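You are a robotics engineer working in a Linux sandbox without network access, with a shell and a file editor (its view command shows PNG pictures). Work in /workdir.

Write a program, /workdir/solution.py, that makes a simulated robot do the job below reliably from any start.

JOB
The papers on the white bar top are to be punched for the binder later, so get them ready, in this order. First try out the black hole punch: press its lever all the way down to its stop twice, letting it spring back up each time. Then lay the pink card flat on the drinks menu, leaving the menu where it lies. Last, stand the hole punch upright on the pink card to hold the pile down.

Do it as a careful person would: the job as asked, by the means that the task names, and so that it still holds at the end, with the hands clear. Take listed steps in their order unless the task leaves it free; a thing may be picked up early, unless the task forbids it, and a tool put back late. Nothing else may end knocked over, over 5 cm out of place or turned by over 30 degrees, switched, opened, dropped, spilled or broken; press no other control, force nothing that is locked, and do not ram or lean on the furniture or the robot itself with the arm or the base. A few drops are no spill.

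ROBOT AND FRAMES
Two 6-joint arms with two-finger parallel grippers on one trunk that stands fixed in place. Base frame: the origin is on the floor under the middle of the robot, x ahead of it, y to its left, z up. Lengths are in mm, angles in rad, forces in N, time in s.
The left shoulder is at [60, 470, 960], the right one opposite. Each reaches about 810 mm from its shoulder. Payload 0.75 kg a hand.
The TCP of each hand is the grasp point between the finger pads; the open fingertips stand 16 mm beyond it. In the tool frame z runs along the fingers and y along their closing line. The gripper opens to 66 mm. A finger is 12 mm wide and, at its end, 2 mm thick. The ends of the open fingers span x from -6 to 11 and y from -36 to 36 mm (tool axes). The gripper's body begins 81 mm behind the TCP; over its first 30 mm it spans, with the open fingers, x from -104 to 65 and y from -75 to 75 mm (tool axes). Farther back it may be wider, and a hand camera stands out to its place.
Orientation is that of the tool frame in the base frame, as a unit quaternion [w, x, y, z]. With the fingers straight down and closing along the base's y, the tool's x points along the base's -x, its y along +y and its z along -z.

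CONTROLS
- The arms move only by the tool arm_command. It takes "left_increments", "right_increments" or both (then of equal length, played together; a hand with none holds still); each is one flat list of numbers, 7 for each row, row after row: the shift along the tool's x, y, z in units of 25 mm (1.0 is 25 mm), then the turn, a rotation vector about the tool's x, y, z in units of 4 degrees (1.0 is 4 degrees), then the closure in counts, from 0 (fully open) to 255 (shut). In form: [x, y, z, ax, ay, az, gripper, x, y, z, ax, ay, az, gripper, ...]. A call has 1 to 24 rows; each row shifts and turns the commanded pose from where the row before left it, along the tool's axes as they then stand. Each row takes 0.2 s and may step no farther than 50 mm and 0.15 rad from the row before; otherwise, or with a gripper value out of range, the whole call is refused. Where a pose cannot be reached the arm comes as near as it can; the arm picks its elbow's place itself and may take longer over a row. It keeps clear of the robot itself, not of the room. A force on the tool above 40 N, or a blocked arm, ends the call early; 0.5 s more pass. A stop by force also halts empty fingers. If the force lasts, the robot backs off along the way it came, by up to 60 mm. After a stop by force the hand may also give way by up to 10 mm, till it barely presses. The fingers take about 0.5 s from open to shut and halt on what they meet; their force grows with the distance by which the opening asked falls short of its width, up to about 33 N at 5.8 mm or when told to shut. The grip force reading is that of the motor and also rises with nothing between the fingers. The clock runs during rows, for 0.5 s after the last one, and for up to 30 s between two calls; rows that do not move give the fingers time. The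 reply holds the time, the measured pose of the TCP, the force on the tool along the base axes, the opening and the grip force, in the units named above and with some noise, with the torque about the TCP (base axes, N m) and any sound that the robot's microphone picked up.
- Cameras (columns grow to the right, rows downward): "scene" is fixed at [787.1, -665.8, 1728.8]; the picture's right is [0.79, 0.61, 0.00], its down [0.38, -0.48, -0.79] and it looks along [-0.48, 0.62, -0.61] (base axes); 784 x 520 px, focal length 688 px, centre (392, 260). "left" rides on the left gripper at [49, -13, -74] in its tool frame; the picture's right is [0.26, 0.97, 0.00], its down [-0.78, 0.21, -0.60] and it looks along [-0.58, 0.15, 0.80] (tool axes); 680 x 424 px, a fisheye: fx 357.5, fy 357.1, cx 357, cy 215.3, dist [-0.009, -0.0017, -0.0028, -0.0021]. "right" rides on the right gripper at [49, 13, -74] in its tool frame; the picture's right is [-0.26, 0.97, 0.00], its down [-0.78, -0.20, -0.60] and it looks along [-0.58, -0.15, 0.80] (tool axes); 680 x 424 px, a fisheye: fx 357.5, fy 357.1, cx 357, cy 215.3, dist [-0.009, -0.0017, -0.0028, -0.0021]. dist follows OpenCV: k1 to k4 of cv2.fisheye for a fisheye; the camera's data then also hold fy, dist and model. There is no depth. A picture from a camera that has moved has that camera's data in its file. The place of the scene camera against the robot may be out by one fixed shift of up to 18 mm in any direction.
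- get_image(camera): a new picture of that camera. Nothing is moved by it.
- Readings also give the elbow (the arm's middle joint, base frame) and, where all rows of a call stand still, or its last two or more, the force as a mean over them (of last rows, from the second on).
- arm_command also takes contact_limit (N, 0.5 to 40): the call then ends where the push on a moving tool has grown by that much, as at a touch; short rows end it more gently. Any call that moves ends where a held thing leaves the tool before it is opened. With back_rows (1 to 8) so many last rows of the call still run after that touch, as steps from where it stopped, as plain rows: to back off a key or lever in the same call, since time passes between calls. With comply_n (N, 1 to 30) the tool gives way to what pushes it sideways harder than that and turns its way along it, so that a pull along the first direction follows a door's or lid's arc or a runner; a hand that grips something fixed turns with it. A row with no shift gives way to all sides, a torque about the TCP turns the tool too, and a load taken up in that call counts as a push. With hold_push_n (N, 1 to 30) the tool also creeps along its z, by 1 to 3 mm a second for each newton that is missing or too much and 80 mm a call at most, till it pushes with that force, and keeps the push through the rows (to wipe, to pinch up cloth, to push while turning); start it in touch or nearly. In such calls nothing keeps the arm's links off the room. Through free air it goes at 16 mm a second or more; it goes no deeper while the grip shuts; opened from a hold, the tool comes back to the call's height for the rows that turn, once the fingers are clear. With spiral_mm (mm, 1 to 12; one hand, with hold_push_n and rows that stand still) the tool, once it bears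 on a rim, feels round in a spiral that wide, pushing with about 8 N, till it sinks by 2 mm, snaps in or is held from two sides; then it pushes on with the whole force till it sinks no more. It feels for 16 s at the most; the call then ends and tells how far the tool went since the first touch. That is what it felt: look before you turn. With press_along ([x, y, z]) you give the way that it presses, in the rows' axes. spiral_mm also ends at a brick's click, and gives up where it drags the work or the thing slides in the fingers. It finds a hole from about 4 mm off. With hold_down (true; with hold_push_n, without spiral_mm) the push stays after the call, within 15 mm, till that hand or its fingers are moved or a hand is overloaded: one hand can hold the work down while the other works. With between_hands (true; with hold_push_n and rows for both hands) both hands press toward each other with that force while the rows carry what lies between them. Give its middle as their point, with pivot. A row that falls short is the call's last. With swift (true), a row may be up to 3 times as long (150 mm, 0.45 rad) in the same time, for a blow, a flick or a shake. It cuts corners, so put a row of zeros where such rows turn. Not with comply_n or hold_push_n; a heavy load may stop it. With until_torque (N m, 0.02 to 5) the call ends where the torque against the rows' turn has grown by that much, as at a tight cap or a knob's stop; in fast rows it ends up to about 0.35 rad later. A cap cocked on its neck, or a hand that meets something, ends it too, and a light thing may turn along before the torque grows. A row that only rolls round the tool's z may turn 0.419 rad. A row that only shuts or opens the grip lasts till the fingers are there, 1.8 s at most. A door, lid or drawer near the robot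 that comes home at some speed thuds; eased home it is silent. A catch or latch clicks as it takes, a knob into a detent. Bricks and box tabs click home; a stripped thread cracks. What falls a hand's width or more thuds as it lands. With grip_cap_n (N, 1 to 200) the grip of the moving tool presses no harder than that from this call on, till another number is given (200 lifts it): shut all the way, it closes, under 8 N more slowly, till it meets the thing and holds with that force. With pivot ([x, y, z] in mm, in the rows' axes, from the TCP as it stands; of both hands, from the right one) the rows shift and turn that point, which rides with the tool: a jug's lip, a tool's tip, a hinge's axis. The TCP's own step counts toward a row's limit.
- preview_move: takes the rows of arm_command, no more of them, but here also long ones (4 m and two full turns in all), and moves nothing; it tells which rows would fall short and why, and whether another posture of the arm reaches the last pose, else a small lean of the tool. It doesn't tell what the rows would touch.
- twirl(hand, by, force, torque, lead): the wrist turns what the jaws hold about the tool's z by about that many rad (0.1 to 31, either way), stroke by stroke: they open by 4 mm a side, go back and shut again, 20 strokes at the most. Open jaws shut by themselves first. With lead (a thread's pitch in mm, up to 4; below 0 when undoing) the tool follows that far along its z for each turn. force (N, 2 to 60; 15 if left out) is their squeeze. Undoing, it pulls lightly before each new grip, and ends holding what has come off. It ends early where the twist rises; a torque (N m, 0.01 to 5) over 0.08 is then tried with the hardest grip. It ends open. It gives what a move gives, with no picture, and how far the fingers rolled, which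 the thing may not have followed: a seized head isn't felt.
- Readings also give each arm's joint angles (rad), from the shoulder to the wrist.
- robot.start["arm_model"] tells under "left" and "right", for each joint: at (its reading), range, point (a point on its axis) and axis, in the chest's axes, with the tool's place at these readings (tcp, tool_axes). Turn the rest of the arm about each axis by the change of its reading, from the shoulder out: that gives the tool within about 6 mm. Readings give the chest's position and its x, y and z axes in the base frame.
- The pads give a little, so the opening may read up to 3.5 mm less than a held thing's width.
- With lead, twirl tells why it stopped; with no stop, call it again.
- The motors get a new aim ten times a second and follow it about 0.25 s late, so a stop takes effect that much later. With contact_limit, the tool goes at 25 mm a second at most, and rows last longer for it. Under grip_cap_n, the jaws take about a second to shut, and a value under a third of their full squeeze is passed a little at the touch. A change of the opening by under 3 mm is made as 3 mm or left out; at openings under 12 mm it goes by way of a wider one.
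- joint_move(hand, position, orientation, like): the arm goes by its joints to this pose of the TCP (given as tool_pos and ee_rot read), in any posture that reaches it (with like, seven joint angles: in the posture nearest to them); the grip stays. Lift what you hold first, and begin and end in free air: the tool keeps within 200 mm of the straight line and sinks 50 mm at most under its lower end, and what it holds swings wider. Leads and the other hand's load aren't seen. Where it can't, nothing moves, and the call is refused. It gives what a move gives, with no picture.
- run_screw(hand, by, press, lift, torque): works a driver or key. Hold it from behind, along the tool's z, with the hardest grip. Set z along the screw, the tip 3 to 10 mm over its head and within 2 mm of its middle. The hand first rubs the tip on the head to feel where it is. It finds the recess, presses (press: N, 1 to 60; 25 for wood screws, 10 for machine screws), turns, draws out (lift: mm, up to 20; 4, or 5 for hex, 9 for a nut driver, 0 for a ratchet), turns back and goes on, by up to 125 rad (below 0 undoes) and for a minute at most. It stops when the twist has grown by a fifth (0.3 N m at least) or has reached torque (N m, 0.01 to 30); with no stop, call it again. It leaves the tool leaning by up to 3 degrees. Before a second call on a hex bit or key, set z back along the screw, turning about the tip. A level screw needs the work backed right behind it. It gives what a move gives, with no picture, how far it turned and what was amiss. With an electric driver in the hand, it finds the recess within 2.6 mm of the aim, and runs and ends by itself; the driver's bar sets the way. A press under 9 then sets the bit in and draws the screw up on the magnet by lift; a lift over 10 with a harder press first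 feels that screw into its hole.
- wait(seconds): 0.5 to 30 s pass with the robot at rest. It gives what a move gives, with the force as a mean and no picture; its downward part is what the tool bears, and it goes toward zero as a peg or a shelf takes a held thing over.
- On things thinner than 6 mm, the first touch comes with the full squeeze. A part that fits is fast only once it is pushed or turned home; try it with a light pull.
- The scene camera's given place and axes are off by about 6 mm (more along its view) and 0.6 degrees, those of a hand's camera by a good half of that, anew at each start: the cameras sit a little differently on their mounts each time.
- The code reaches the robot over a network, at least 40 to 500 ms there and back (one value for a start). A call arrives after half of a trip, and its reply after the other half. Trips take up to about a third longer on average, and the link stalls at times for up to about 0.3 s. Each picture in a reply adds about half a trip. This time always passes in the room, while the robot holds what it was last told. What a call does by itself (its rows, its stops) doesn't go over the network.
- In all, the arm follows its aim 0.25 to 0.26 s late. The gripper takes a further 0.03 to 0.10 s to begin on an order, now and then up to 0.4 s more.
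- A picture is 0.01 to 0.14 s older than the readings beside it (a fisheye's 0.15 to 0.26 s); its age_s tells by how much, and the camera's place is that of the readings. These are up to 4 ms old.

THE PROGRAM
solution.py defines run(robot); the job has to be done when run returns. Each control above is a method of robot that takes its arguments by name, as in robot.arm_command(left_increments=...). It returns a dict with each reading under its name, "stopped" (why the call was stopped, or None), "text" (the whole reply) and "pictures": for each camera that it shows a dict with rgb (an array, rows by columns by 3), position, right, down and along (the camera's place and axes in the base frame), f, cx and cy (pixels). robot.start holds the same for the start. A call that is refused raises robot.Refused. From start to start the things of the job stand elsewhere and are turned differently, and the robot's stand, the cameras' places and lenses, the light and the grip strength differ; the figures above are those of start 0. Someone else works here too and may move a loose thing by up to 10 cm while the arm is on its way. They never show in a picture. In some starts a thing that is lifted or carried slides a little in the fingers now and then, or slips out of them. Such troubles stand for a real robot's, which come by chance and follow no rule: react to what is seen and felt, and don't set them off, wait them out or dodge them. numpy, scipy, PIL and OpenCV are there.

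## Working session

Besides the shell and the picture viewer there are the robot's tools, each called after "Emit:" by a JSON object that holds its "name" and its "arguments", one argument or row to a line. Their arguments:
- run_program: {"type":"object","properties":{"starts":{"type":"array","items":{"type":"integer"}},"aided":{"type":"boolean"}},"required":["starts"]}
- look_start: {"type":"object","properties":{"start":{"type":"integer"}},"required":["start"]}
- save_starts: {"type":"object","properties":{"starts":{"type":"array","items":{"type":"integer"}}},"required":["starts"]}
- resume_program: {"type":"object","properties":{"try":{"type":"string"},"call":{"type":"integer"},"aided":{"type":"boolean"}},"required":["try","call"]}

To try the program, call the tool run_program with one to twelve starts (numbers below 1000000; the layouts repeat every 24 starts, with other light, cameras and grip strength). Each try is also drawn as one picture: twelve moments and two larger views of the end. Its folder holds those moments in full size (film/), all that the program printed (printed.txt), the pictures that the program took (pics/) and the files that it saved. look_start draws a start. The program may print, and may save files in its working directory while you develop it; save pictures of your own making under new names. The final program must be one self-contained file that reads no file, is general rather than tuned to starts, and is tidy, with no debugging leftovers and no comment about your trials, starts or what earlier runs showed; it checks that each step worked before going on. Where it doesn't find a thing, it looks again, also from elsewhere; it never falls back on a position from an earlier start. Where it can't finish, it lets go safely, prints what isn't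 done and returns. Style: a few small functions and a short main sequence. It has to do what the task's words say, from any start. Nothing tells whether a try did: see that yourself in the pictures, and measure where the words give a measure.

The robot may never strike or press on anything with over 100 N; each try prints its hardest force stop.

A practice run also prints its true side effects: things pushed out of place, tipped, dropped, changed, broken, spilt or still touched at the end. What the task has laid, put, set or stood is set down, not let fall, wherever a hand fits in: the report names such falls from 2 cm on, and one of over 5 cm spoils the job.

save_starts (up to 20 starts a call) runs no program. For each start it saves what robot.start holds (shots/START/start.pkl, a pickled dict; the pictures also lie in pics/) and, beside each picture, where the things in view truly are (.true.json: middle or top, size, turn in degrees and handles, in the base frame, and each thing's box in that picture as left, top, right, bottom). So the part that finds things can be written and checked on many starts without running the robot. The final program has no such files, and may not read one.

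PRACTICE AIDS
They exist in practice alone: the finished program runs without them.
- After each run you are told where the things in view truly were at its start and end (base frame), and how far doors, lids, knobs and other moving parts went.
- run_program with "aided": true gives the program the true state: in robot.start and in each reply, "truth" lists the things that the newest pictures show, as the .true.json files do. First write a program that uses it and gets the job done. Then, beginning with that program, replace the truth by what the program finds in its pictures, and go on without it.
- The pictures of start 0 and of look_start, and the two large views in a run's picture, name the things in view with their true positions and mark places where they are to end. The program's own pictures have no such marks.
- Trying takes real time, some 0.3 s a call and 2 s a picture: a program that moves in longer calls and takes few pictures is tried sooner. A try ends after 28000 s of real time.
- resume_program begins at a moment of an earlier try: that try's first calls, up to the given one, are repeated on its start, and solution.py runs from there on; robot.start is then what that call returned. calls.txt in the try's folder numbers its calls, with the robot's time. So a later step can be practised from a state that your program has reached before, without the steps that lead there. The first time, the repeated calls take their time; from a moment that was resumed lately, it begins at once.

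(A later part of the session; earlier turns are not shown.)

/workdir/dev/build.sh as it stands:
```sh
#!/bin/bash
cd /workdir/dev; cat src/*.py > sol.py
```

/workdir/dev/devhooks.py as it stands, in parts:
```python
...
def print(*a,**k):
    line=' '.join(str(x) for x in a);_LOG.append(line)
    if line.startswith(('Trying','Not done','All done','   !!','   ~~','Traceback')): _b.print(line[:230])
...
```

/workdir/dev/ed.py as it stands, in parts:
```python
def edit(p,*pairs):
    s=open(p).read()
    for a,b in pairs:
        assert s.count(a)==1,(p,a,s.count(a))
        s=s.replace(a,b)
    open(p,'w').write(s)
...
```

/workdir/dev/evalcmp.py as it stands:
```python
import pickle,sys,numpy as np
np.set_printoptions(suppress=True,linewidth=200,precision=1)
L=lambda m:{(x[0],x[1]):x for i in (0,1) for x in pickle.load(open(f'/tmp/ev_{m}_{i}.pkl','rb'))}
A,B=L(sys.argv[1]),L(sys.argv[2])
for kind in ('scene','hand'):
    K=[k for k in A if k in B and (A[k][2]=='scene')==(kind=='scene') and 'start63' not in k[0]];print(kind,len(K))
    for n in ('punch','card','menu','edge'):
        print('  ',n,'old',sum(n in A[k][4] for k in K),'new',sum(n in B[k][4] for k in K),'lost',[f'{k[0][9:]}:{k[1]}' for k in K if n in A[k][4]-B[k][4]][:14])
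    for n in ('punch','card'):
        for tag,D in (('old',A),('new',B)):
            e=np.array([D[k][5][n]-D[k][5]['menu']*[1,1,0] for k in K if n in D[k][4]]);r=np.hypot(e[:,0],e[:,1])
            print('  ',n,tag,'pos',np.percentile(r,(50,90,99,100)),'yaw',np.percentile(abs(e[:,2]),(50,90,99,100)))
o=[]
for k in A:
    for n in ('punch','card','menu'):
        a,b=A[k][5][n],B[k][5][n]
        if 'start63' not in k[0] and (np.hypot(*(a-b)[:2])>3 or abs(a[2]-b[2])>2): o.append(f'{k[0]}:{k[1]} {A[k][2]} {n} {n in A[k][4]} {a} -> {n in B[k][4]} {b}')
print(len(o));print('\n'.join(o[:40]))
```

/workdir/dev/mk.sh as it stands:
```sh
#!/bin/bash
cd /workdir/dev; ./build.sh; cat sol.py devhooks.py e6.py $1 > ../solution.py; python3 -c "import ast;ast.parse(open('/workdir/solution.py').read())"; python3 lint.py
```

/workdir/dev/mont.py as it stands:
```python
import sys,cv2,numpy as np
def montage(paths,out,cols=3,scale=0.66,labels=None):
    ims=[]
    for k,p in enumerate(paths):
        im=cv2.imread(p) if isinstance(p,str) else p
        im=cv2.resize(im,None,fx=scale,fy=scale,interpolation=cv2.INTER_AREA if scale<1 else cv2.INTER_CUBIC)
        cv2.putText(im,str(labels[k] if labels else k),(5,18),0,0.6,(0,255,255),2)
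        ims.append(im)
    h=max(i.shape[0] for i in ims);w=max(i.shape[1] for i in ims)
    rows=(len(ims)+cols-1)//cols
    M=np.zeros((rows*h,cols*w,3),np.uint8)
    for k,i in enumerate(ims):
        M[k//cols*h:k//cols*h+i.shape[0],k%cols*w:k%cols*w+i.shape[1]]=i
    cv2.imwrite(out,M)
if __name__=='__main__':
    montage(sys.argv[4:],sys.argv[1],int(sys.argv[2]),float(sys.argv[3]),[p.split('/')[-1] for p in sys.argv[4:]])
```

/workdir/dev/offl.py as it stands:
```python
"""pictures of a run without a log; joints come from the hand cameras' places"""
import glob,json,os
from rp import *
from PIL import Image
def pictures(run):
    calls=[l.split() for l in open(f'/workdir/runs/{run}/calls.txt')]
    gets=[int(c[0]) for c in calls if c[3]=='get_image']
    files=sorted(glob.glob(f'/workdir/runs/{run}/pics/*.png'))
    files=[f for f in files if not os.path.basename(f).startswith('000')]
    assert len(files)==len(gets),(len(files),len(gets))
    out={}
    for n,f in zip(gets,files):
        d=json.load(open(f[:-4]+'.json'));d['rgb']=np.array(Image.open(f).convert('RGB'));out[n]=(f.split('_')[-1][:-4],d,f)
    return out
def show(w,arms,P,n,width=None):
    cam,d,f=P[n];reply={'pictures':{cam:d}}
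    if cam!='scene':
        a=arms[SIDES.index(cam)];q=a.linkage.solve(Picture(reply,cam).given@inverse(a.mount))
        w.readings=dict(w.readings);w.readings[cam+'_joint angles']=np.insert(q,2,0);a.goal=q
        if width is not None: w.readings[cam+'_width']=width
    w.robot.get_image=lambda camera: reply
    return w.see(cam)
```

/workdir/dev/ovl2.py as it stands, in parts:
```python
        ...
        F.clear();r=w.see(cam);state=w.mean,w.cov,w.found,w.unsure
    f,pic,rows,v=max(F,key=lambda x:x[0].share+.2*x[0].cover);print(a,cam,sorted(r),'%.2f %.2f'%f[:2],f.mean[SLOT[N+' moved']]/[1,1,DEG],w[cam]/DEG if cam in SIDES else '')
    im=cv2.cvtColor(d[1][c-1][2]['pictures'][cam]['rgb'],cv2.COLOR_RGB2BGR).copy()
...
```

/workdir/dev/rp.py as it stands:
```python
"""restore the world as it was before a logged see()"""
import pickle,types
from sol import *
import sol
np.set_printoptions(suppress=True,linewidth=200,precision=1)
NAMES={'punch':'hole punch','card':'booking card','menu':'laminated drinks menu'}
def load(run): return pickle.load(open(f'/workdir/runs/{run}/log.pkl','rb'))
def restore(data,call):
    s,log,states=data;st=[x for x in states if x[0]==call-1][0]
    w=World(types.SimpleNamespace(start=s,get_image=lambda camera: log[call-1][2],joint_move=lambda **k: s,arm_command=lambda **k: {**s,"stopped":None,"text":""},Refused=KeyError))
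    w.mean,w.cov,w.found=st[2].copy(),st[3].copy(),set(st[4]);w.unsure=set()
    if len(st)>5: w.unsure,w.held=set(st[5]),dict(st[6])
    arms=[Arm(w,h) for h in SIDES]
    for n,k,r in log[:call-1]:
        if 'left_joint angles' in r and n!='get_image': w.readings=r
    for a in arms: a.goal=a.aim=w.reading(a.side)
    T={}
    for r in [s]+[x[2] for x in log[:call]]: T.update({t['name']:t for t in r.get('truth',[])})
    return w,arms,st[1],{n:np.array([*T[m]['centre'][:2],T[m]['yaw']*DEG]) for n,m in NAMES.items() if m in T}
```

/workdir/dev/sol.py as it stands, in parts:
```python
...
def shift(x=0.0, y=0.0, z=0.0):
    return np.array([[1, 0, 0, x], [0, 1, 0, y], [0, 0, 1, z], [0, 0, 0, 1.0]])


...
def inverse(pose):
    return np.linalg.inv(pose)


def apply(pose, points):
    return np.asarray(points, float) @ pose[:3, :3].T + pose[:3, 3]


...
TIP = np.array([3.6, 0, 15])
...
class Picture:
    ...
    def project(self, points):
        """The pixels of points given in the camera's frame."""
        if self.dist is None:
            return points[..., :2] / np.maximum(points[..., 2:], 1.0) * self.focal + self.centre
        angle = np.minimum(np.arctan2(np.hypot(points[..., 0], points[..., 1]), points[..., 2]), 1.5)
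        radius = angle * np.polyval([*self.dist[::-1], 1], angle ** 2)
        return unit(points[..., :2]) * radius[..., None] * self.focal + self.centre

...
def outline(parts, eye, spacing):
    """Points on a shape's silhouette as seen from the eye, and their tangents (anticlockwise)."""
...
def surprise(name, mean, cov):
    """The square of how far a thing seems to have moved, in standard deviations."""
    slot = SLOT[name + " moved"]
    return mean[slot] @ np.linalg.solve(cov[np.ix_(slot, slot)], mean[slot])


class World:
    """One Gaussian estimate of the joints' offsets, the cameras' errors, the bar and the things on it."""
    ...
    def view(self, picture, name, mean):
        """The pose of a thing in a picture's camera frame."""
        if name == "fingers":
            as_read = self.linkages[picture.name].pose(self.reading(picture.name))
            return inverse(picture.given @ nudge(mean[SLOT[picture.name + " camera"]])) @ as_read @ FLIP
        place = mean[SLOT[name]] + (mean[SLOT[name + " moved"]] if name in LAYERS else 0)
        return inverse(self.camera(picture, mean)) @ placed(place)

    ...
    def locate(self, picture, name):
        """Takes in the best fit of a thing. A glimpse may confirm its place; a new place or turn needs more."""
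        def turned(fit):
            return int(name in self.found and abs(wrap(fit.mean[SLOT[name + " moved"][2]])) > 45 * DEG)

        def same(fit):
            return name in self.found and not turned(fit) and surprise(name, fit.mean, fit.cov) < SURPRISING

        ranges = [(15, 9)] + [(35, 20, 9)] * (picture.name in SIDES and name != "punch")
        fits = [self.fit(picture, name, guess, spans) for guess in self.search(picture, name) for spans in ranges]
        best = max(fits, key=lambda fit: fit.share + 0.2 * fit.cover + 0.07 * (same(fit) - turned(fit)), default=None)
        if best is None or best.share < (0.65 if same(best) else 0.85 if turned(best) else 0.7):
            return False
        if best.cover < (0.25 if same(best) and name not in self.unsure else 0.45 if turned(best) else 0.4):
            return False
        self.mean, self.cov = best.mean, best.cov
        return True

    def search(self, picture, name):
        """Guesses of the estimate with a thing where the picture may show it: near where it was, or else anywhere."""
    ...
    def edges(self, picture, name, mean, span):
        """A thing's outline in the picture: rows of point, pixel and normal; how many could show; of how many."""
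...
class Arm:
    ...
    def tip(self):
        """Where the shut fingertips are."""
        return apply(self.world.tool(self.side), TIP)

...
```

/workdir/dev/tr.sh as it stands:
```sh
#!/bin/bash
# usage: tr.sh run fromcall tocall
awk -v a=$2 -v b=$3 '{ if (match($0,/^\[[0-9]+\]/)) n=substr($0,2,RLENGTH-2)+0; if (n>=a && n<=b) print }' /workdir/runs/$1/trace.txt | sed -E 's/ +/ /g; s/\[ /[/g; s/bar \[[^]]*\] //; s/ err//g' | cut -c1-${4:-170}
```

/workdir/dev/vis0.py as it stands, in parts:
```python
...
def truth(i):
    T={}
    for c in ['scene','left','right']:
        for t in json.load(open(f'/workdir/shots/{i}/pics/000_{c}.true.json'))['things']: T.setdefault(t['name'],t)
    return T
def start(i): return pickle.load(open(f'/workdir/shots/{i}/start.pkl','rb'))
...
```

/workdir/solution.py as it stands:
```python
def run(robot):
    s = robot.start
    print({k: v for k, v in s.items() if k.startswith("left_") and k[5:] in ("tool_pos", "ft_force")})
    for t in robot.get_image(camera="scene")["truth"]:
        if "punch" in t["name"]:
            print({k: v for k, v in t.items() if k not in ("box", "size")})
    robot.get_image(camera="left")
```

View /tmp/m.png

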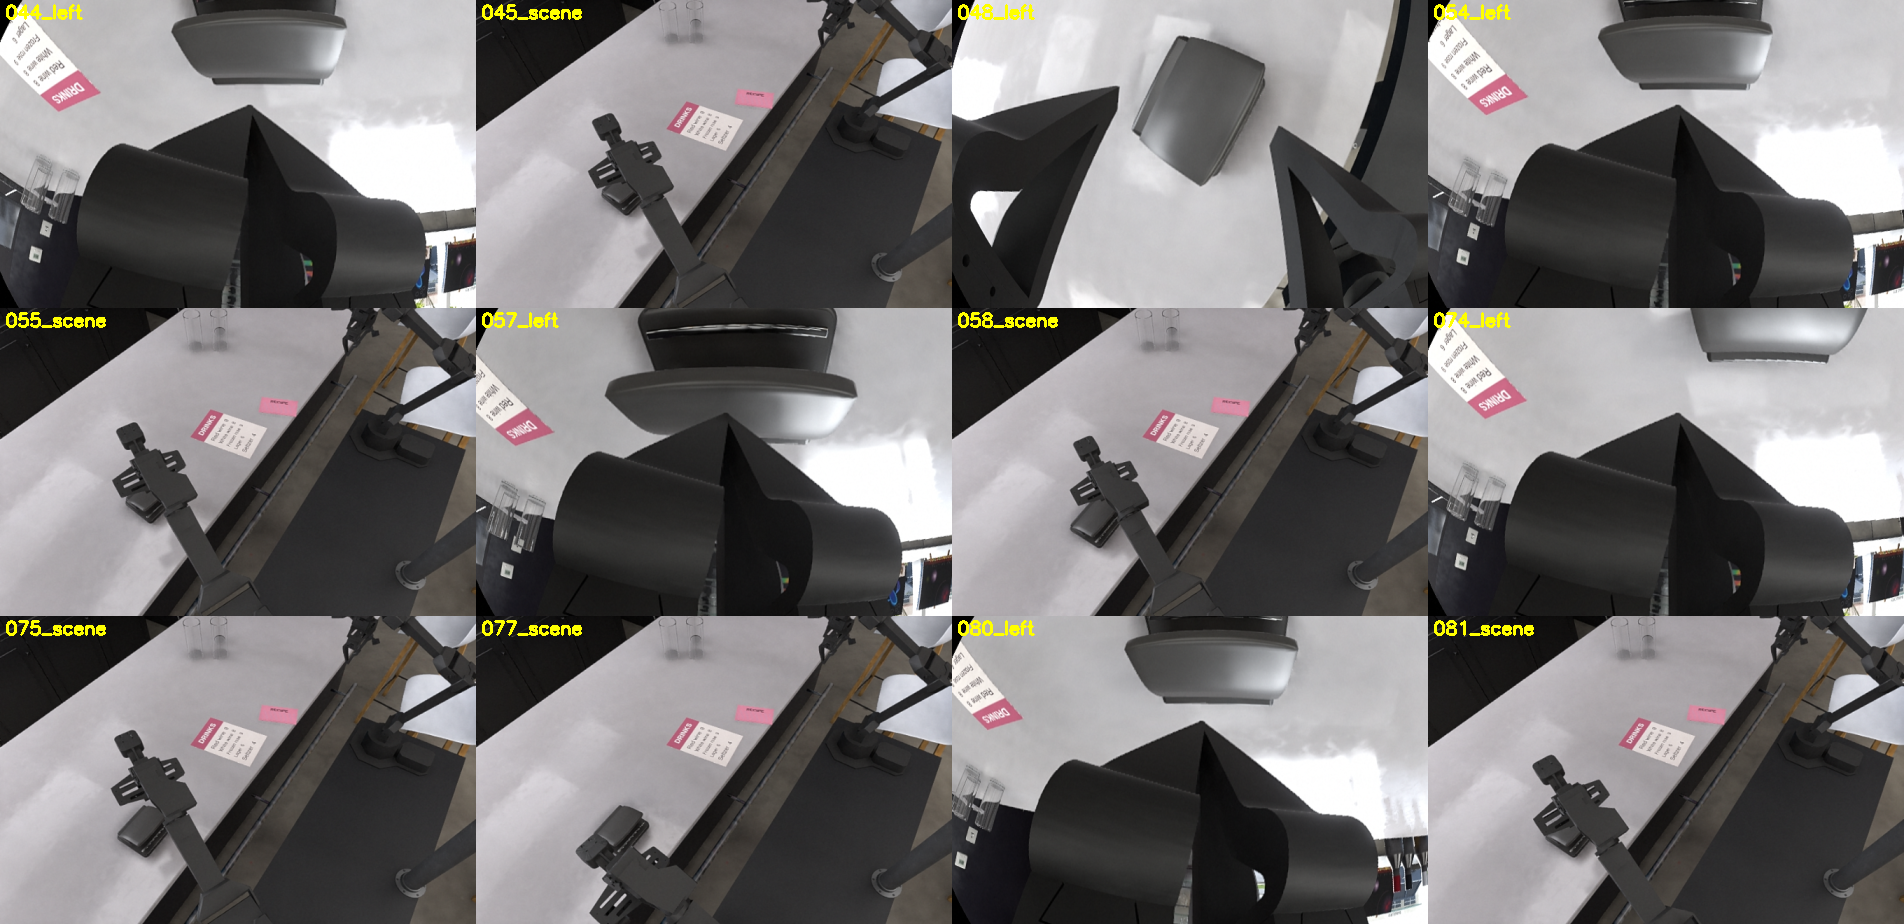

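```bash
cd /workdir; cp dev/final_v2.py solution.py; cd dev; export OMP_NUM_THREADS=1; grep -l "import.*offl\|from offl" *.py; sed -n 1,25p $(grep -l "from offl" *.py | tail -1); ./tr.sh 029_start72 30 48 150
```

```text
an27.py
from offl import *
from mont import montage
d=load('023_start113');w,arms,cam,T=restore(d,147)
P=pictures('022_start113')
w.mean[SLOT['punch']]=[501,158,11*DEG];w.mean[SLOT['card']]=[499,-36,14*DEG]
w.cov[SLOT['punch'],SLOT['punch']]+=[9,9,1e-3];w.cov[SLOT['card'],SLOT['card']]+=[9,9,1e-3]
ims=[]
_loc=World.locate
def loc(w,pic,name):
    if name=='punch' and pic.name=='scene':
        for g in w.search(pic,name):
            f=w.fit(pic,name,g,(15,9));print('  guess',g[SLOT['punch moved']]/[1,1,DEG],'fit',f.mean[SLOT['punch moved']]/[1,1,DEG],round(f.share,2),round(f.cover,2),round(surprise(name,f.mean,f.cov),1))
            im=np.clip(pic.rgb*1.6,0,255)[...,::-1].copy();im[pic.clear==0]=im[pic.clear==0]*.6+[80,0,0]
            c=pic.project(w.view(pic,name,w.mean)[:3,3]).astype(int);im=cv2.resize(im[c[1]-85:c[1]+55,c[0]-70:c[0]+70].astype(np.uint8),None,fx=3,fy=3,interpolation=cv2.INTER_CUBIC)
            v=w.view(pic,name,f.mean);pts,_=outline(PUNCH,inverse(v)[:3,3],7)
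            for p in pic.project(apply(v,pts)): cv2.circle(im,tuple(((p-c+[70,85]+.5)*3).astype(int).tolist()),1,(0,0,255),-1)
            for p in w.edges(pic,name,f.mean,3)[0][:,3:5]: cv2.circle(im,tuple(((p-c+[70,85]+.5)*3).astype(int).tolist()),1,(0,255,0),-1)
            ims.append(im)
    return _loc(w,pic,name)
World.locate=loc
for n in (158,159,161,162):
    r=show(w,arms,P,n,0);print(n,P[n][2][-14:],sorted(r),*[w[k]/[1,1,DEG] for k in LAYERS])

[30] t=70 travel r tip [274.1 -474.7 138.3] miss [-0. 0.6 0.4] dq [0.1 0.1 -0.2 0.1 0.2 0.1] F [8.0, 0.4, 7.1] w 66.0 0.1
== press_lever t=70 call 30
[31] t=74 travel l tip [486.9 154.4 132.4] miss [0.9 -2.3 -1.2] dq [0.1 0.6 -0.6 0.2 0.2 -0.2] F [-16.3, 14.2, -14.3] w 0.0 25.9
[36] t=78 see l cmp punch [-0.2 1. 0.3] card [2.9 3.3 0.3] menu [2.5 2.9 0.7] lev 1039.2
[37] t=78 see s cemp punch [0. 0.9 0.2] card [2.9 3.1 0.3] menu [2.5 2.8 0.7] lev 1039.2
[38] t=80 line l tip [499.1 144. 81.8] miss [-2.4 -0.8 4. ] dq [0. -0.3 -0.2 0.5 0.3 -0.4] F [3.3, -2.4, 8.2] w 0.0 25.7
[40] t=81 see l mp punch [-1.3 1.7 0.4] card [2.4 4.1 0.4] menu [1.7 3.8 0.8] lev 1039.3
[41] t=81 see s cemp punch [-1.1 1.6 0.3] card [2.3 4. 0.4] menu [1.6 3.6 0.8] lev 1039.3
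[42] t=84 line l tip [495.2 149.8 64.3] miss [1.3 0.5 12.3] dq [-0. -0.9 -0.3 -0.3 -0.7 0.3] F [17.9, -12.5, 14.7] w 0.0 25.6
[43] t=84 line l tip [494.5 150.3 63.1] miss [0.7 0.9 15.1] dq [-0. -1.2 -0.3 -0.3 -0.7 0.3] F [16.1, -12.5, 15.1] w 0.0 25.7
[44] t=85 line l tip [494. 150.6 60.7] miss [0.2 1.3 16.8] dq [-0. -1.4 -0.2 -0.3 -0.7 0.3] F [16.9, -11.7, 15.5] w 0.0 26.0
[45] t=86 line l tip [493.7 150.8 59.8] miss [-0.1 1.5 19.9] dq [-0. -1.7 -0.4 -0.3 -0.6 0.3] F [14.9, -10.6, 17.0] w 0.0 25.9
[46] t=86 line l tip [493.2 151.2 58.8] miss [-0.6 1.9 22.8] dq [-0. -2. -0.4 -0.3 -0.6 0.3] F [14.8, -10.2, 17.4] w 0.0 25.7
[47] t=87 line l tip [493.1 151.2 58.1] miss [-0.7 1.9 26.1] dq [-0. -2.2 -0.5 -0.3 -0.6 0.3] F [11.9, -9.6, 18.2] w 0.0 26.1
[48] t=88 line l tip [493. 151.4 56.7] miss [-0.8 2. 28.8] dq [-0. -2.4 -0.7 -0.3 -0.4 0.3] F [9.3, -8.4, 19.5] w 0.0 26.0
```

Emit:
{"name": "save_starts", "arguments": {
  "starts": [132]
}}

```text
shots/132: start.pkl, pics/000_scene.true.json, pics/000_right.true.json, pics/000_left.true.json
```

```bash
cd /workdir/dev; export OMP_NUM_THREADS=1; ./tr.sh 029_start72 48 56 150
cat > an33.py <<'E'
from offl import *
from mont import montage
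s=pickle.load(open('/workdir/shots/132/start.pkl','rb'))
w=World(types.SimpleNamespace(start=s,joint_move=lambda **k: s,arm_command=lambda **k: {**s,"stopped":None,"text":""},Refused=KeyError));arms=[Arm(w,h) for h in SIDES]
P=pictures('030_start132');ims=[];V=False
_loc=World.locate
def loc(w,pic,name):
    if name=='punch' and V:
        for g in w.search(pic,name):
            f=w.fit(pic,name,g,(15,9));print('  guess',g[SLOT['punch moved']]/[1,1,DEG],'fit',f.mean[SLOT['punch moved']]/[1,1,DEG],'%.2f %.2f'%f[:2],round(surprise(name,f.mean,f.cov),1))
            if pic.name!='scene': continue
            im=np.clip(pic.rgb*1.6,0,255)[...,::-1].copy();im[pic.clear==0]=im[pic.clear==0]*.6+[80,0,0]
            c=pic.project(w.view(pic,name,w.mean)[:3,3]).astype(int);im=cv2.resize(im[c[1]-85:c[1]+85,c[0]-85:c[0]+85].astype(np.uint8),None,fx=3,fy=3,interpolation=cv2.INTER_CUBIC)
            v=w.view(pic,name,f.mean);pts,_=outline(PUNCH,inverse(v)[:3,3],7)
            for p in pic.project(apply(v,pts)): cv2.circle(im,tuple(((p-c+[85,85]+.5)*3).astype(int).tolist()),1,(0,0,255),-1)
            for p in w.edges(pic,name,f.mean,3)[0][:,3:5]: cv2.circle(im,tuple(((p-c+[85,85]+.5)*3).astype(int).tolist()),1,(0,255,0),-1)
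            ims.append(im)
    return _loc(w,pic,name)
World.locate=loc
for n in sorted(P):
    if n>60: break
    V=n in (44,45)
    if P[n][0]=='right' or n>30:
        h='left' if P[n][0]=='right' else 'right';w.readings=dict(w.readings);w.readings[h+'_joint angles']=s[h+'_joint angles']
    r=show(w,arms,P,n,0 if n>30 and n!=36 else 66);print(n,P[n][2][-14:],sorted(r),*[w[k]/[1,1,DEG] for k in LAYERS],arms[0].tip)
montage(ims,'/tmp/m.png',5,0.7)
E
python3 an33.py
```

```text
[48] t=88 line l tip [493. 151.4 56.7] miss [-0.8 2. 28.8] dq [-0. -2.4 -0.7 -0.3 -0.4 0.3] F [9.3, -8.4, 19.5] w 0.0 26.0
[49] t=89 line l tip [492.5 151.7 54.4] miss [-1.4 2.4 30.5] dq [-0. -2.6 -0.7 -0.3 -0.3 0.3] F [7.9, -6.7, 19.7] w 0.0 25.7
[50] t=90 line l tip [492.2 151.9 53.4] miss [-1.6 2.5 33.4] dq [-0. -2.9 -0.7 -0.3 -0.4 0.3] F [5.8, -5.5, 22.3] w 0.0 25.7
[51] t=90 line l tip [492.6 151.6 53.2] miss [-1.2 2.2 37.3] dq [-0. -3.2 -0.7 -0.3 -0.6 0.3] F [4.8, -4.9, 24.7] w 0.0 25.8
[52] t=91 line l tip [492.7 151.5 53.7] miss [-1.2 2.2 41.7] dq [-0. -3.5 -1.1 -0.3 -0.5 0.3] F [1.8, -3.0, 29.6] w 0.0 26.4
[53] t=94 line l tip [485.2 157.4 129.5] miss [1.1 0.2 -3.8] dq [0.1 -0.1 0.9 -0.4 -0.7 0.4] F [-6.8, 4.4, -12.7] w 0.0 25.8
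[54] t=94 see l mp punch [-2. 2. 0.2] card [2.3 4.1 0.4] menu [1.5 3.8 0.7] lev 1039.7
[55] t=94 see s cemp punch [-1.2 1.9 0.2] card [2.3 4. 0.5] menu [1.5 3.6 0.8] lev 1039.6
== press_lever t=94 call 55
[56] t=96 travel l tip [486.1 157.6 131.9] miss [1. 1. -1.8] dq [-0.2 -0.2 0.6 0. -0.5 -0.2] F [-13.4, 10.4, -12.9] w 0.0 25.9
7 /008_scene.png ['card', 'menu', 'punch'] [493.6 280.2 265.4] [ 377.8 -235.2   22.5] [454.9 -45.  -82.3] [ 296.1  469.9 1142.7]
10 s/012_left.png ['edge', 'left', 'menu'] [496.8 284.3 265.7] [ 383.8 -231.4   22.8] [459.9 -40.9 -82. ] [ 410.1    4.8 1143.2]
12 s/015_left.png ['edge', 'punch'] [495.7 280.6 265.4] [ 383.6 -235.2   23. ] [459.2 -44.5 -81.8] [ 417.7  243.  1174.4]
14 s/018_left.png ['punch'] [496.6 279.9 265.5] [ 384.6 -235.7   22.9] [460.2 -45.  -81.8] [ 403.8  301.6 1175.1]
17 s/022_left.png ['edge', 'menu'] [494.3 282.2 265.6] [ 383.1 -233.8   23. ] [458.2 -42.9 -81.8] [ 409.4   22.  1138.2]
21 /028_right.png ['card', 'edge', 'menu', 'right'] [495.2 286.1 266. ] [ 387.7 -231.    23. ] [461.7 -39.3 -81.5] [ 285.   475.7 1142.1]
23 /030_right.png ['card'] [494.1 286.3 265.8] [ 385.2 -229.9   23.1] [459.9 -38.7 -81.7] [ 283.6  475.4 1142.2]
25 /033_right.png ['card'] [494.  286.4 265.8] [ 384.8 -229.7   23.1] [459.7 -38.6 -81.8] [ 283.4  475.4 1142.3]
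28 /037_right.png ['edge', 'menu'] [494.1 286.3 265.7] [ 385.  -229.9   22.9] [460.  -38.7 -81.8] [ 283.6  475.4 1142.3]
33 s/044_left.png ['menu'] [494.6 286.6 265.6] [ 385.1 -229.9   22.9] [460.3 -38.8 -81.9] [ 453.9  292.9 1176.4]
34 /045_scene.png ['card', 'menu'] [494.6 286.6 265.6] [ 385.1 -229.9   22.9] [460.1 -38.8 -81.9] [ 453.8  292.8 1176.4]
36 s/048_left.png ['edge'] [494.6 286.5 265.6] [ 385.1 -230.    22.9] [460.1 -38.9 -81.9] [ 467.   290.3 1204.5]
41 s/054_left.png ['menu', 'punch'] [494.1 286.9 265.9] [ 384.8 -229.7   22.9] [459.7 -38.6 -81.8] [ 450.5  294.6 1174. ]
42 /055_scene.png ['card', 'menu'] [494.2 286.9 265.9] [ 384.8 -229.6   22.9] [459.7 -38.6 -81.8] [ 450.5  294.6 1174. ]
  guess [-3.  0.  2.] fit [-1.   0.9 -0.2] 0.51 0.44 1.0
  guess [-21.   3.  36.] fit [-23.2   6.4  32.2] 0.22 0.40 593.5
44 s/057_left.png ['menu'] [494.3 286.8 265.9] [ 384.8 -229.7   22.9] [459.8 -38.7 -81.8] [ 464.5  289.6 1116.6]
  guess [-42.  69. -82.] fit [-30.5  67.2 -83.9] 0.59 0.45 8785.7
  guess [-45.  75. -12.] fit [-34.2  62.8   6.6] 0.99 0.35 5546.2
  guess [-42.  69.  96.] fit [-36.6  66.9  96.2] 0.70 0.36 11717.4
  guess [ -39.   78. -138.] fit [ -54.2   61.7 -172.1] 0.59 0.33 7799.9
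  guess [-30.  84.  42.] fit [-34.3  62.8   6.7] 0.99 0.35 5650.6
45 /058_scene.png ['card', 'menu'] [494.3 286.8 265.9] [ 384.8 -229.7   22.9] [459.8 -38.6 -81.8] [ 464.5  289.6 1116.6]
59 s/074_left.png ['menu'] [494.4 286.8 265.9] [ 384.9 -229.7   22.9] [459.8 -38.7 -81.8] [ 451.7  296.6 1177.5]
60 /075_scene.png ['card', 'menu', 'punch'] [459.6 353.6 270.8] [ 384.9 -229.7   22.9] [459.9 -38.7 -81.8] [ 451.7  296.6 1177.5]
```

View /tmp/m.png

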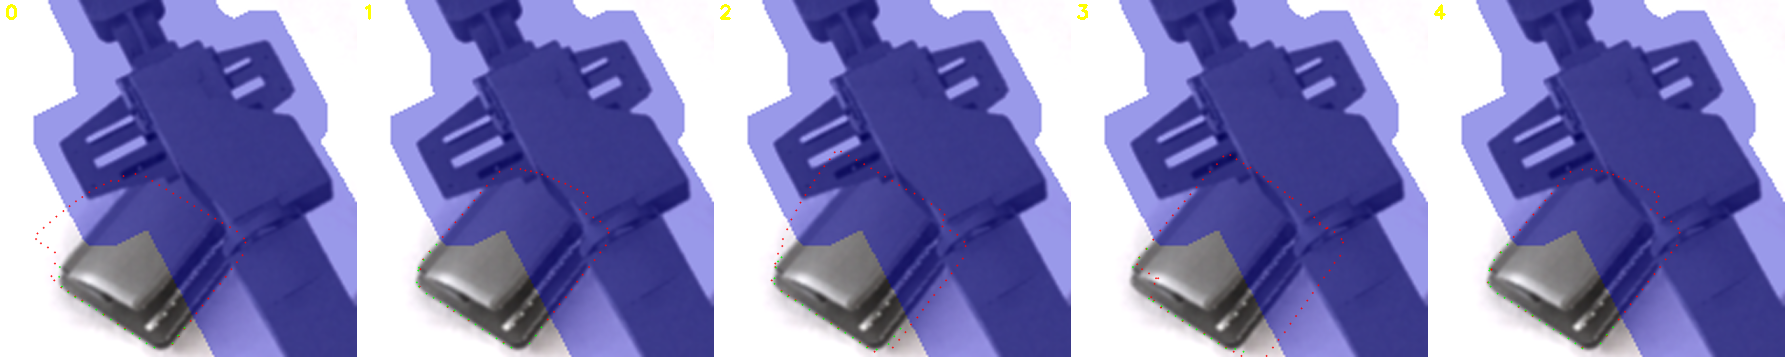

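```bash
cd /workdir/dev; export OMP_NUM_THREADS=1
python3 - <<'E'
from ed import *
edit('src/40_world.py',
('''        """Takes in the best fit of a thing. A glimpse may confirm its place; a new place or turn needs more."""''',
 '''        """Takes in the best fit of a thing. A glimpse may confirm its place or, if it fits closely, show a shift."""'''),
('''        if best.cover < (0.25 if same(best) and name not in self.unsure else 0.45 if turned(best) else 0.4):
''','''        glimpse = name not in self.unsure and (same(best) or best.share > 0.9)
        if best.cover < (0.45 if turned(best) else 0.25 if glimpse else 0.4):
'''))
E
./build.sh; cp sol.py sol_d.py; python3 an33.py | tail -4
python3 evalsee2.py 0 sol_d & python3 evalsee2.py 1 sol_d; wait; python3 evalcmp.py sol_c sol_d
```

```text
  guess [-30.  84.  42.] fit [-34.3  62.8   6.7] 0.99 0.35 5650.6
45 /058_scene.png ['card', 'menu', 'punch'] [460.1 349.7 272.5] [ 384.8 -229.7   22.9] [459.8 -38.6 -81.8] [ 464.5  289.6 1116.6]
59 s/074_left.png ['menu'] [460.3 349.6 272.5] [ 384.9 -229.7   22.9] [459.8 -38.7 -81.8] [ 451.7  296.6 1177.5]
60 /075_scene.png ['card', 'menu', 'punch'] [460.  351.6 271.7] [ 384.9 -229.6   22.9] [459.9 -38.7 -81.8] [ 451.7  296.6 1177.5]
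48 1279
Still running in the background as job /tmp/bash_jobs.1000/a19af54b20a7 (pid 9938).
```

```bash
tail -n +5 /tmp/bash_jobs.1000/a19af54b20a7/stdout | cut -c1-200
```

```text
48 1279
48 1370
scene 1000
   punch old 915 new 915 lost []
   card old 849 new 850 lost []
   menu old 942 new 942 lost []
   edge old 749 new 749 lost []
   punch old pos [ 2.5  4.4  6.7 17.2] yaw [0.5 1.3 1.9 2.3]
   punch new pos [ 2.5  4.4  6.7 17.2] yaw [0.5 1.3 1.9 2.3]
   card old pos [ 1.3  3.4  5.6 12. ] yaw [0.3 1.1 1.6 1.7]
   card new pos [ 1.3  3.4  5.6 12. ] yaw [0.3 1.1 1.6 1.7]
hand 1467
   punch old 423 new 423 lost []
   card old 569 new 570 lost []
   menu old 637 new 637 lost []
   edge old 227 new 227 lost []
   punch old pos [ 2.5  5.  18.4 46.3] yaw [0.5 1.5 2.7 4.5]
   punch new pos [ 2.5  5.  18.4 46.3] yaw [0.5 1.5 2.7 4.5]
   card old pos [1.3 3.5 5.5 7.1] yaw [0.4 1.  1.6 1.7]
   card new pos [1.3 3.5 5.5 7.1] yaw [0.4 1.  1.6 1.7]
2
019_start34:179 right card False [ 8.5 22.5 -3.6] -> True [ 1.  -1.9 -0.1]
019_start34:183 scene card False [ 8.7 22.6 -3.6] -> True [-0.9 -2.  -0.3]
```

```bash
cd /workdir/dev; export OMP_NUM_THREADS=1
python3 - <<'E'
import pickle,numpy as np
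np.set_printoptions(suppress=True,linewidth=200,precision=1)
for i in (0,1):
    for x in pickle.load(open(f'/tmp/ev_sol_d_{i}.pkl','rb')):
        for n in ('punch','card'):
            if n in x[4] and np.hypot(*(x[5][n]-x[5]['menu'])[:2])>9: print(x[0],x[1],x[2],sorted(x[4]),n,x[5][n],'menu',x[5]['menu'])
E
cat > e14.py <<'E'
_pts=press_to_stop
def press_to_stop(w,arm,pose):
    r=_pts(w,arm,pose);w.robot.get_image(camera='scene');t=w.robot.truth.get('hole punch lever',{})
    fresh=any(x['name']=='hole punch lever' for x in w.robot.log[-1][2].get('truth',[]))
    if not fresh:
        w.robot.get_image(camera=arm.side);t=w.robot.truth.get('hole punch lever',{})
    _b.print('press',r,'lever',t.get('now'),'F',w.readings[arm.side+'_ft_force'][2],'h %.1f'%(arm.tip[2]-apply(pose,TIP)[2]))
    return r
E
./mk.sh e14.py
```

```text
028_start67 34 left ['card', 'menu', 'punch'] punch [-18.4   6.   -4.5] menu [-9.2  4.4  0.2]
023_start116 7 left ['punch'] punch [7.4 6.  1.7] menu [ 1.5 -3.2 -0.3]
021_start53 30 left ['menu', 'punch'] punch [-53.1  -9.3   3.5] menu [-7.3 -2.   0.1]
019_start32 131 scene ['card', 'menu', 'punch'] card [ 0.8 14.   1. ] menu [ 0.2  2.1 -0.1]
019_start32 137 scene ['card', 'menu', 'punch'] card [ 1.1 13.9  1. ] menu [ 0.4  1.9 -0.1]
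019_start32 140 scene ['card', 'menu', 'punch'] card [ 1.1 13.9  1. ] menu [ 0.4  1.9 -0.1]
023_start113 5 left ['card', 'edge', 'left', 'menu', 'punch'] punch [ 6.   2.7 -3.6] menu [-4.   1.6  0. ]
021_start50 29 left ['menu', 'punch'] punch [ 0.4 -1.3  0.5] menu [32.9  1.8  1.4]
019_start33 211 right ['edge', 'punch'] punch [-0.5  6.  -0.3] menu [  8.1 -10.6  -3.1]
019_start33 216 left ['punch'] punch [ 0.5  6.4 -0.7] menu [  8.1 -10.9  -3.1]
019_start33 217 scene ['edge', 'punch'] punch [ 0.7  4.4 -0.3] menu [  8.4 -11.   -3.1]
019_start33 221 left ['punch'] punch [ 1.   4.4 -0.6] menu [  8.6 -11.2  -3.1]
019_start33 222 scene ['edge', 'punch'] punch [ 1.1  4.  -0.5] menu [  8.7 -11.3  -3.1]
019_start25 9 left ['punch'] punch [10.8  8.5  1.7] menu [-4.4 -2.2  0.4]
019_start25 150 scene ['card', 'menu', 'punch'] card [ 5.8 14.6  0.5] menu [-1.8  5.9  0.6]
019_start25 156 scene ['card', 'menu', 'punch'] card [ 6.  14.8  0.3] menu [-1.8  6.   0.6]
019_start25 160 scene ['card', 'menu', 'punch'] card [ 6.2 15.4  0.3] menu [-1.6  6.5  0.5]
unused globals []
unused attrs set()
```

Emit:
{"name": "run_program", "arguments": {
  "starts": [83,84,85,86,87,88,89,90,91,92,93,94],
  "aided": true
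}}

```text
start 83: the program ran to its end; ended at 242 s after 142 calls; force stops 0; side effects: none; picture: runs/033_start83/film.png
truly, at the start (base frame, mm): hole punch lever middle [390.0, 207.0, 1093.0], turned to -0.0 degrees (shut 0.0, open 16.0); booking card middle [460.0, -336.0, 1036.0], turned 155.0 degrees; laminated drinks menu middle [499.0, -8.0, 1036.0], turned -87.0 degrees; hole punch middle [389.0, 217.0, 1054.0], turned 6.0 degrees; tall glass middle [690.0, -422.0, 1110.0], turned 180.0 degrees
truly, at the end (base frame, mm): hole punch lever middle [492.0, -23.0, 1096.0], turned to -0.0 degrees (shut 0.0, open 16.0); booking card middle [500.0, -19.0, 1037.0], turned -175.0 degrees; laminated drinks menu middle [499.0, -8.0, 1035.0], turned -87.0 degrees; hole punch middle [501.0, -16.0, 1057.0], turned -52.0 degrees; tall glass middle [690.0, -422.0, 1110.0], turned 180.0 degrees
truly, parts that move: hole punch lever turns from 0 (shut) to 16 (open) degrees: -0 at the start, -0 to 16 on the way, -0 at the end
press True lever 16.0 F 30.6 h 2.3
press True lever 16.0 F 28.5 h 0.5
All done.

start 84: the program ran to its end; ended at 260 s after 147 calls; force stops 0; side effects: none; picture: runs/033_start84/film.png
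truly, at the start (base frame, mm): hole punch lever middle [498.0, 285.0, 1093.0], turned to -0.0 degrees (shut 0.0, open 16.0); booking card middle [396.0, -234.0, 1036.0], turned -157.0 degrees; laminated drinks menu middle [472.0, -43.0, 1036.0], turned -82.0 degrees; hole punch middle [508.0, 284.0, 1054.0], turned -95.0 degrees
truly, at the end (base frame, mm): hole punch lever middle [458.0, -46.0, 1096.0], turned to -0.0 degrees (shut 0.0, open 16.0); booking card middle [467.0, -50.0, 1037.0], turned -143.0 degrees; laminated drinks menu middle [472.0, -43.0, 1035.0], turned -82.0 degrees; hole punch middle [467.0, -52.0, 1057.0], turned -124.0 degrees
truly, parts that move: hole punch lever turns from 0 (shut) to 16 (open) degrees: -0 at the start, -0 to 16 on the way, -0 at the end
press True lever 16.0 F 26.3 h 1.3
press True lever 16.0 F 27.7 h 0.4
All done.

start 85: the program ran to its end; ended at 272 s after 147 calls; force stops 0; side effects: none; picture: runs/033_start85/film.png
truly, at the start (base frame, mm): hole punch lever middle [427.0, 267.0, 1093.0], turned to -0.0 degrees (shut 0.0, open 16.0); booking card middle [597.0, -218.0, 1036.0], turned -66.0 degrees; laminated drinks menu middle [452.0, -28.0, 1036.0], turned -173.0 degrees; hole punch middle [426.0, 277.0, 1054.0], turned 7.0 degrees; tall glass middle [690.0, -464.0, 1110.0], turned 180.0 degrees
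truly, at the end (base frame, mm): hole punch lever middle [442.0, -19.0, 1096.0], turned to -0.0 degrees (shut 0.0, open 16.0); booking card middle [457.0, -14.0, 1037.0], turned -29.0 degrees; laminated drinks menu middle [452.0, -28.0, 1035.0], turned -173.0 degrees; hole punch middle [450.0, -12.0, 1057.0], turned -50.0 degrees; tall glass middle [690.0, -464.0, 1110.0], turned 180.0 degrees
truly, parts that move: hole punch lever turns from 0 (shut) to 16 (open) degrees: -0 at the start, -0 to 16 on the way, -0 at the end
press True lever 16.0 F 28.9 h 2.0
press True lever 16.0 F 27.9 h 1.3
All done.

start 86: the program ran to its end; ended at 310 s after 173 calls; force stops 0; side effects: none; picture: runs/033_start86/film.png
truly, at the start (base frame, mm): hole punch lever middle [542.0, 322.0, 1093.0], turned to -0.0 degrees (shut 0.0, open 16.0); booking card middle [523.0, -302.0, 1036.0], turned 151.0 degrees; laminated drinks menu middle [526.0, 9.0, 1036.0], turned -99.0 degrees; hole punch middle [539.0, 312.0, 1054.0], turned 165.0 degrees; tall glass middle [690.0, -417.0, 1110.0], turned 180.0 degrees
truly, at the end (base frame, mm): hole punch lever middle [525.0, 14.0, 1096.0], turned to -0.0 degrees (shut 0.0, open 16.0); booking card middle [523.0, 3.0, 1037.0], turned -171.0 degrees; laminated drinks menu middle [525.0, 9.0, 1035.0], turned -99.0 degrees; hole punch middle [525.0, 4.0, 1057.0], turned 180.0 degrees; tall glass middle [690.0, -417.0, 1110.0], turned 180.0 degrees
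truly, parts that move: hole punch lever turns from 0 (shut) to 16 (open) degrees: -0 at the start, -0 to 16 on the way, -0 at the end
press True lever 16.0 F 28.9 h 1.8
press True lever 16.0 F 27.5 h 0.8
All done.

start 87: the program ran to its end; ended at 399 s after 215 calls; force stops 0; side effects: none; picture: runs/033_start87/film.png
truly, at the start (base frame, mm): hole punch lever middle [602.0, 228.0, 1093.0], turned to -0.0 degrees (shut 0.0, open 16.0); booking card middle [546.0, -205.0, 1036.0], turned 74.0 degrees; laminated drinks menu middle [436.0, 19.0, 1036.0], turned -112.0 degrees; hole punch middle [592.0, 232.0, 1054.0], turned 69.0 degrees; tall glass middle [690.0, -398.0, 1110.0], turned 180.0 degrees
truly, at the end (base frame, mm): hole punch lever middle [432.0, 35.0, 1096.0], turned to -0.0 degrees (shut 0.0, open 16.0); booking card middle [427.0, 21.0, 1037.0], turned 145.0 degrees; laminated drinks menu middle [437.0, 16.0, 1035.0], turned -113.0 degrees; hole punch middle [426.0, 26.0, 1057.0], turned 146.0 degrees; tall glass middle [690.0, -398.0, 1110.0], turned 180.0 degrees
truly, parts that move: hole punch lever turns from 0 (shut) to 16 (open) degrees: -0 at the start, -0 to 16 on the way, -0 at the end
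press True lever 16.0 F 32.7 h 0.8
press True lever 16.0 F 32.7 h 0.5
All done.

start 88: the program ran to its end; ended at 224 s after 127 calls; force stops 0; side effects: none; picture: runs/033_start88/film.png
truly, at the start (base frame, mm): hole punch lever middle [417.0, 230.0, 1093.0], turned to -0.0 degrees (shut 0.0, open 16.0); booking card middle [381.0, -305.0, 1036.0], turned -107.0 degrees; laminated drinks menu middle [465.0, -65.0, 1036.0], turned -76.0 degrees; hole punch middle [412.0, 221.0, 1054.0], turned 149.0 degrees; tall glass middle [690.0, -475.0, 1110.0], turned 180.0 degrees
truly, at the end (base frame, mm): hole punch lever middle [463.0, -57.0, 1096.0], turned to -0.0 degrees (shut 0.0, open 16.0); booking card middle [462.0, -68.0, 1037.0], turned -74.0 degrees; laminated drinks menu middle [465.0, -65.0, 1035.0], turned -76.0 degrees; hole punch middle [460.0, -67.0, 1057.0], turned 166.0 degrees; tall glass middle [690.0, -475.0, 1110.0], turned 180.0 degrees
truly, parts that move: hole punch lever turns from 0 (shut) to 16 (open) degrees: -0 at the start, -0 to 16 on the way, -0 at the end
press True lever 16.0 F 26.4 h 1.4
press True lever 16.0 F 31.2 h 0.3
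All done.

start 89: the program ran to its end; ended at 344 s after 181 calls; force stops 0; side effects: none; picture: runs/033_start89/film.png
truly, at the start (base frame, mm): hole punch lever middle [462.0, 122.0, 1093.0], turned to -0.0 degrees (shut 0.0, open 16.0); booking card middle [619.0, -206.0, 1036.0], turned -5.0 degrees; laminated drinks menu middle [510.0, -31.0, 1036.0], turned -92.0 degrees; hole punch middle [455.0, 130.0, 1054.0], turned 42.0 degrees; tall glass middle [730.0, -460.0, 1110.0], turned 180.0 degrees
truly, at the end (base frame, mm): hole punch lever middle [486.0, -38.0, 1096.0], turned to -0.0 degrees (shut 0.0, open 16.0); booking card middle [503.0, -37.0, 1037.0], turned 15.0 degrees; laminated drinks menu middle [510.0, -33.0, 1035.0], turned -91.0 degrees; hole punch middle [495.0, -33.0, 1057.0], turned -66.0 degrees
truly, parts that move: hole punch lever turns from 0 (shut) to 16 (open) degrees: -0 at the start, -0 to 16 on the way, -0 at the end
press True lever 16.0 F 29.1 h 3.7
press True lever 16.0 F 27.5 h 3.3
All done.

start 90: the program ran to its end; ended at 268 s after 165 calls; force stops 0; side effects: none; picture: runs/033_start90/film.png
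truly, at the start (base frame, mm): hole punch lever middle [429.0, 247.0, 1093.0], turned to -0.0 degrees (shut 0.0, open 16.0); booking card middle [516.0, -125.0, 1036.0], turned -140.0 degrees; laminated drinks menu middle [582.0, 83.0, 1036.0], turned -103.0 degrees; hole punch middle [436.0, 255.0, 1054.0], turned -44.0 degrees
truly, at the end (base frame, mm): hole punch lever middle [538.0, 91.0, 1096.0], turned to -0.0 degrees (shut 0.0, open 16.0); booking card middle [550.0, 89.0, 1037.0], turned -103.0 degrees; laminated drinks menu middle [582.0, 82.0, 1035.0], turned -103.0 degrees; hole punch middle [549.0, 90.0, 1057.0], turned -93.0 degrees
truly, parts that move: hole punch lever turns from 0 (shut) to 16 (open) degrees: -0 at the start, -0 to 16 on the way, -0 at the end
press True lever 16.0 F 27.3 h 1.1
press True lever 16.0 F 28.5 h 0.8
All done.

start 91: the program ran to its end; ended at 266 s after 135 calls; force stops 0; side effects: none; picture: runs/033_start91/film.png
truly, at the start (base frame, mm): hole punch lever middle [446.0, 264.0, 1093.0], turned to -0.0 degrees (shut 0.0, open 16.0); booking card middle [390.0, -238.0, 1036.0], turned -178.0 degrees; laminated drinks menu middle [544.0, 4.0, 1036.0], turned 169.0 degrees; hole punch middle [436.0, 261.0, 1054.0], turned 105.0 degrees; tall glass middle [690.0, -438.0, 1110.0], turned 180.0 degrees
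truly, at the end (base frame, mm): hole punch lever middle [556.0, 29.0, 1096.0], turned to -0.0 degrees (shut 0.0, open 16.0); booking card middle [550.0, 13.0, 1037.0], turned -131.0 degrees; laminated drinks menu middle [545.0, 1.0, 1035.0], turned 169.0 degrees; hole punch middle [551.0, 20.0, 1057.0], turned 151.0 degrees; tall glass middle [690.0, -438.0, 1110.0], turned 180.0 degrees
truly, parts that move: hole punch lever turns from 0 (shut) to 16 (open) degrees: -0 at the start, -0 to 16 on the way, -0 at the end
press True lever 16.0 F 30.1 h 1.0
press True lever 16.0 F 28.3 h 0.1
All done.

start 92: the program ran to its end; ended at 342 s after 185 calls; force stops 0; side effects: none; picture: runs/033_start92/film.png
truly, at the start (base frame, mm): hole punch lever middle [494.0, 70.0, 1093.0], turned to -0.0 degrees (shut 0.0, open 16.0); booking card middle [409.0, -427.0, 1036.0], turned -29.0 degrees; laminated drinks menu middle [454.0, -253.0, 1036.0], turned -77.0 degrees; hole punch middle [484.0, 68.0, 1054.0], turned 100.0 degrees; tall glass middle [690.0, -592.0, 1110.0], turned 180.0 degrees
truly, at the end (base frame, mm): hole punch lever middle [446.0, -264.0, 1096.0], turned to -0.0 degrees (shut 0.0, open 16.0); booking card middle [448.0, -251.0, 1037.0], turned 0.0 degrees; laminated drinks menu middle [454.0, -253.0, 1035.0], turned -77.0 degrees; hole punch middle [446.0, -253.0, 1057.0], turned -2.0 degrees
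truly, parts that move: hole punch lever turns from 0 (shut) to 16 (open) degrees: -0 at the start, -0 to 16 on the way, -0 at the end
press True lever 16.0 F 29.3 h 5.2
press True lever 16.0 F 31.1 h 3.5
All done.

start 93: the program ran to its end; ended at 372 s after 190 calls; force stops 0; side effects: none; picture: runs/033_start93/film.png
truly, at the start (base frame, mm): hole punch lever middle [497.0, 60.0, 1093.0], turned to -0.0 degrees (shut 0.0, open 16.0); booking card middle [510.0, -362.0, 1036.0], turned 69.0 degrees; laminated drinks menu middle [523.0, -192.0, 1036.0], turned 84.0 degrees; hole punch middle [488.0, 54.0, 1054.0], turned 124.0 degrees
truly, at the end (base frame, mm): hole punch lever middle [529.0, -189.0, 1096.0], turned to -0.0 degrees (shut 0.0, open 16.0); booking card middle [537.0, -192.0, 1037.0], turned 86.0 degrees; laminated drinks menu middle [523.0, -192.0, 1035.0], turned 84.0 degrees; hole punch middle [537.0, -195.0, 1057.0], turned -124.0 degrees
truly, parts that move: hole punch lever turns from 0 (shut) to 16 (open) degrees: -0 at the start, -0 to 16 on the way, -0 at the end
press True lever 16.0 F 27.4 h 1.8
press True lever 16.0 F 27.6 h 2.5
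All done.

start 94: the program ran to its end; ended at 262 s after 150 calls; force stops 0; side effects: none; picture: runs/033_start94/film.png
truly, at the start (base frame, mm): hole punch lever middle [383.0, 158.0, 1093.0], turned to -0.0 degrees (shut 0.0, open 16.0); booking card middle [527.0, -256.0, 1036.0], turned -77.0 degrees; laminated drinks menu middle [509.0, -41.0, 1036.0], turned 88.0 degrees; hole punch middle [388.0, 167.0, 1054.0], turned -31.0 degrees; tall glass middle [648.0, -410.0, 1110.0], turned 180.0 degrees; tall glass middle [708.0, -490.0, 1110.0], turned 180.0 degrees; tall glass middle [728.0, -350.0, 1110.0], turned 180.0 degrees
truly, at the end (base frame, mm): hole punch lever middle [515.0, -38.0, 1096.0], turned to -0.0 degrees (shut 0.0, open 16.0); booking card middle [524.0, -40.0, 1037.0], turned -15.0 degrees; laminated drinks menu middle [509.0, -41.0, 1035.0], turned 88.0 degrees; hole punch middle [525.0, -36.0, 1057.0], turned -76.0 degrees; tall glass middle [648.0, -410.0, 1110.0], turned 180.0 degrees; tall glass middle [708.0, -490.0, 1110.0], turned 180.0 degrees
truly, parts that move: hole punch lever turns from 0 (shut) to 16 (open) degrees: -0 at the start, -0 to 16 on the way, -0 at the end
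press True lever 16.0 F 28.3 h -0.1
press True lever 16.0 F 27.0 h 0.4
All done.
```

```bash
cd /workdir/dev; export OMP_NUM_THREADS=1; ./tr.sh 021_start53 26 36 150; ./build.sh; python3 lint.py; cp sol.py ../solution.py; cp sol.py final_v3.py; awk 'length>120' sol.py | wc -l
```

```text
[26] t=66 travel l tip [460.2 277. 136.9] miss [-0.2 0.8 0.2] dq [-0. 0.1 -0.3 -0.1 0.4 -0.3] F [-12.7, 8.1, -11.5] w 0.0 25.5
[27] t=66 see l mp punch [-4.4 -4. -0.3] card [-8.7 -1. -0.1] menu [-6.8 -1.9 0.1] lev 1038.9
[28] t=66 see s cemp punch [-4.6 -4.1 -0.5] card [-8.7 -0.7 -0. ] menu [-6.9 -1.9 0.1] lev 1038.9
[29] t=69 line l tip [474.1 270.4 76.1] miss [-0.4 1.7 -0.6] dq [-0.1 0. -0. -0.2 0.4 -0.3] F [1.5, -0.7, 7.4] w 0.0 26.4
[30] t=69 see l mp punch [-53.1 -9.3 3.5] card [-8.9 -0.8 -0. ] menu [-7.4 -2. 0.1] lev 1039.1
[31] t=69 see s cemp punch [-5.6 -4.9 -1.7] card [-8.9 -0.6 -0. ] menu [-7.4 -2. 0.1] lev 1039.1
[32] t=73 line l tip [460.2 277.6 135.5] miss [-0.2 1.4 0.3] dq [-0.1 0.1 -0.2 -0. 0.4 -0.3] F [-14.0, 7.0, -12.7] w 0.0 25.6
[33] t=74 travel l tip [510. 281.7 131.9] miss [-0.8 0.6 -1.8] dq [0. -0.1 0.3 -0.1 0.1 -0.2] F [1.4, -0.9, 7.8] w 0.0 25.8
[34] t=74 see l mp punch [-4.9 -5.4 -1.5] card [-8.7 -0.7 -0.1] menu [-7.1 -2.1 0. ] lev 1039.2
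[35] t=74 see s cemp punch [-5.1 -5.4 -1.6] card [-8.7 -0.5 -0.1] menu [-7.2 -2.1 -0. ] lev 1039.2
[36] t=77 line l tip [529.3 274.3 76.7] miss [-0.5 1.5 -1.2] dq [-0.1 -0. 0.1 -0.2 0.2 0. ] F [2.0, 0.4, 6.6] w 0.0 25.9
unused globals []
unused attrs set()
0
```

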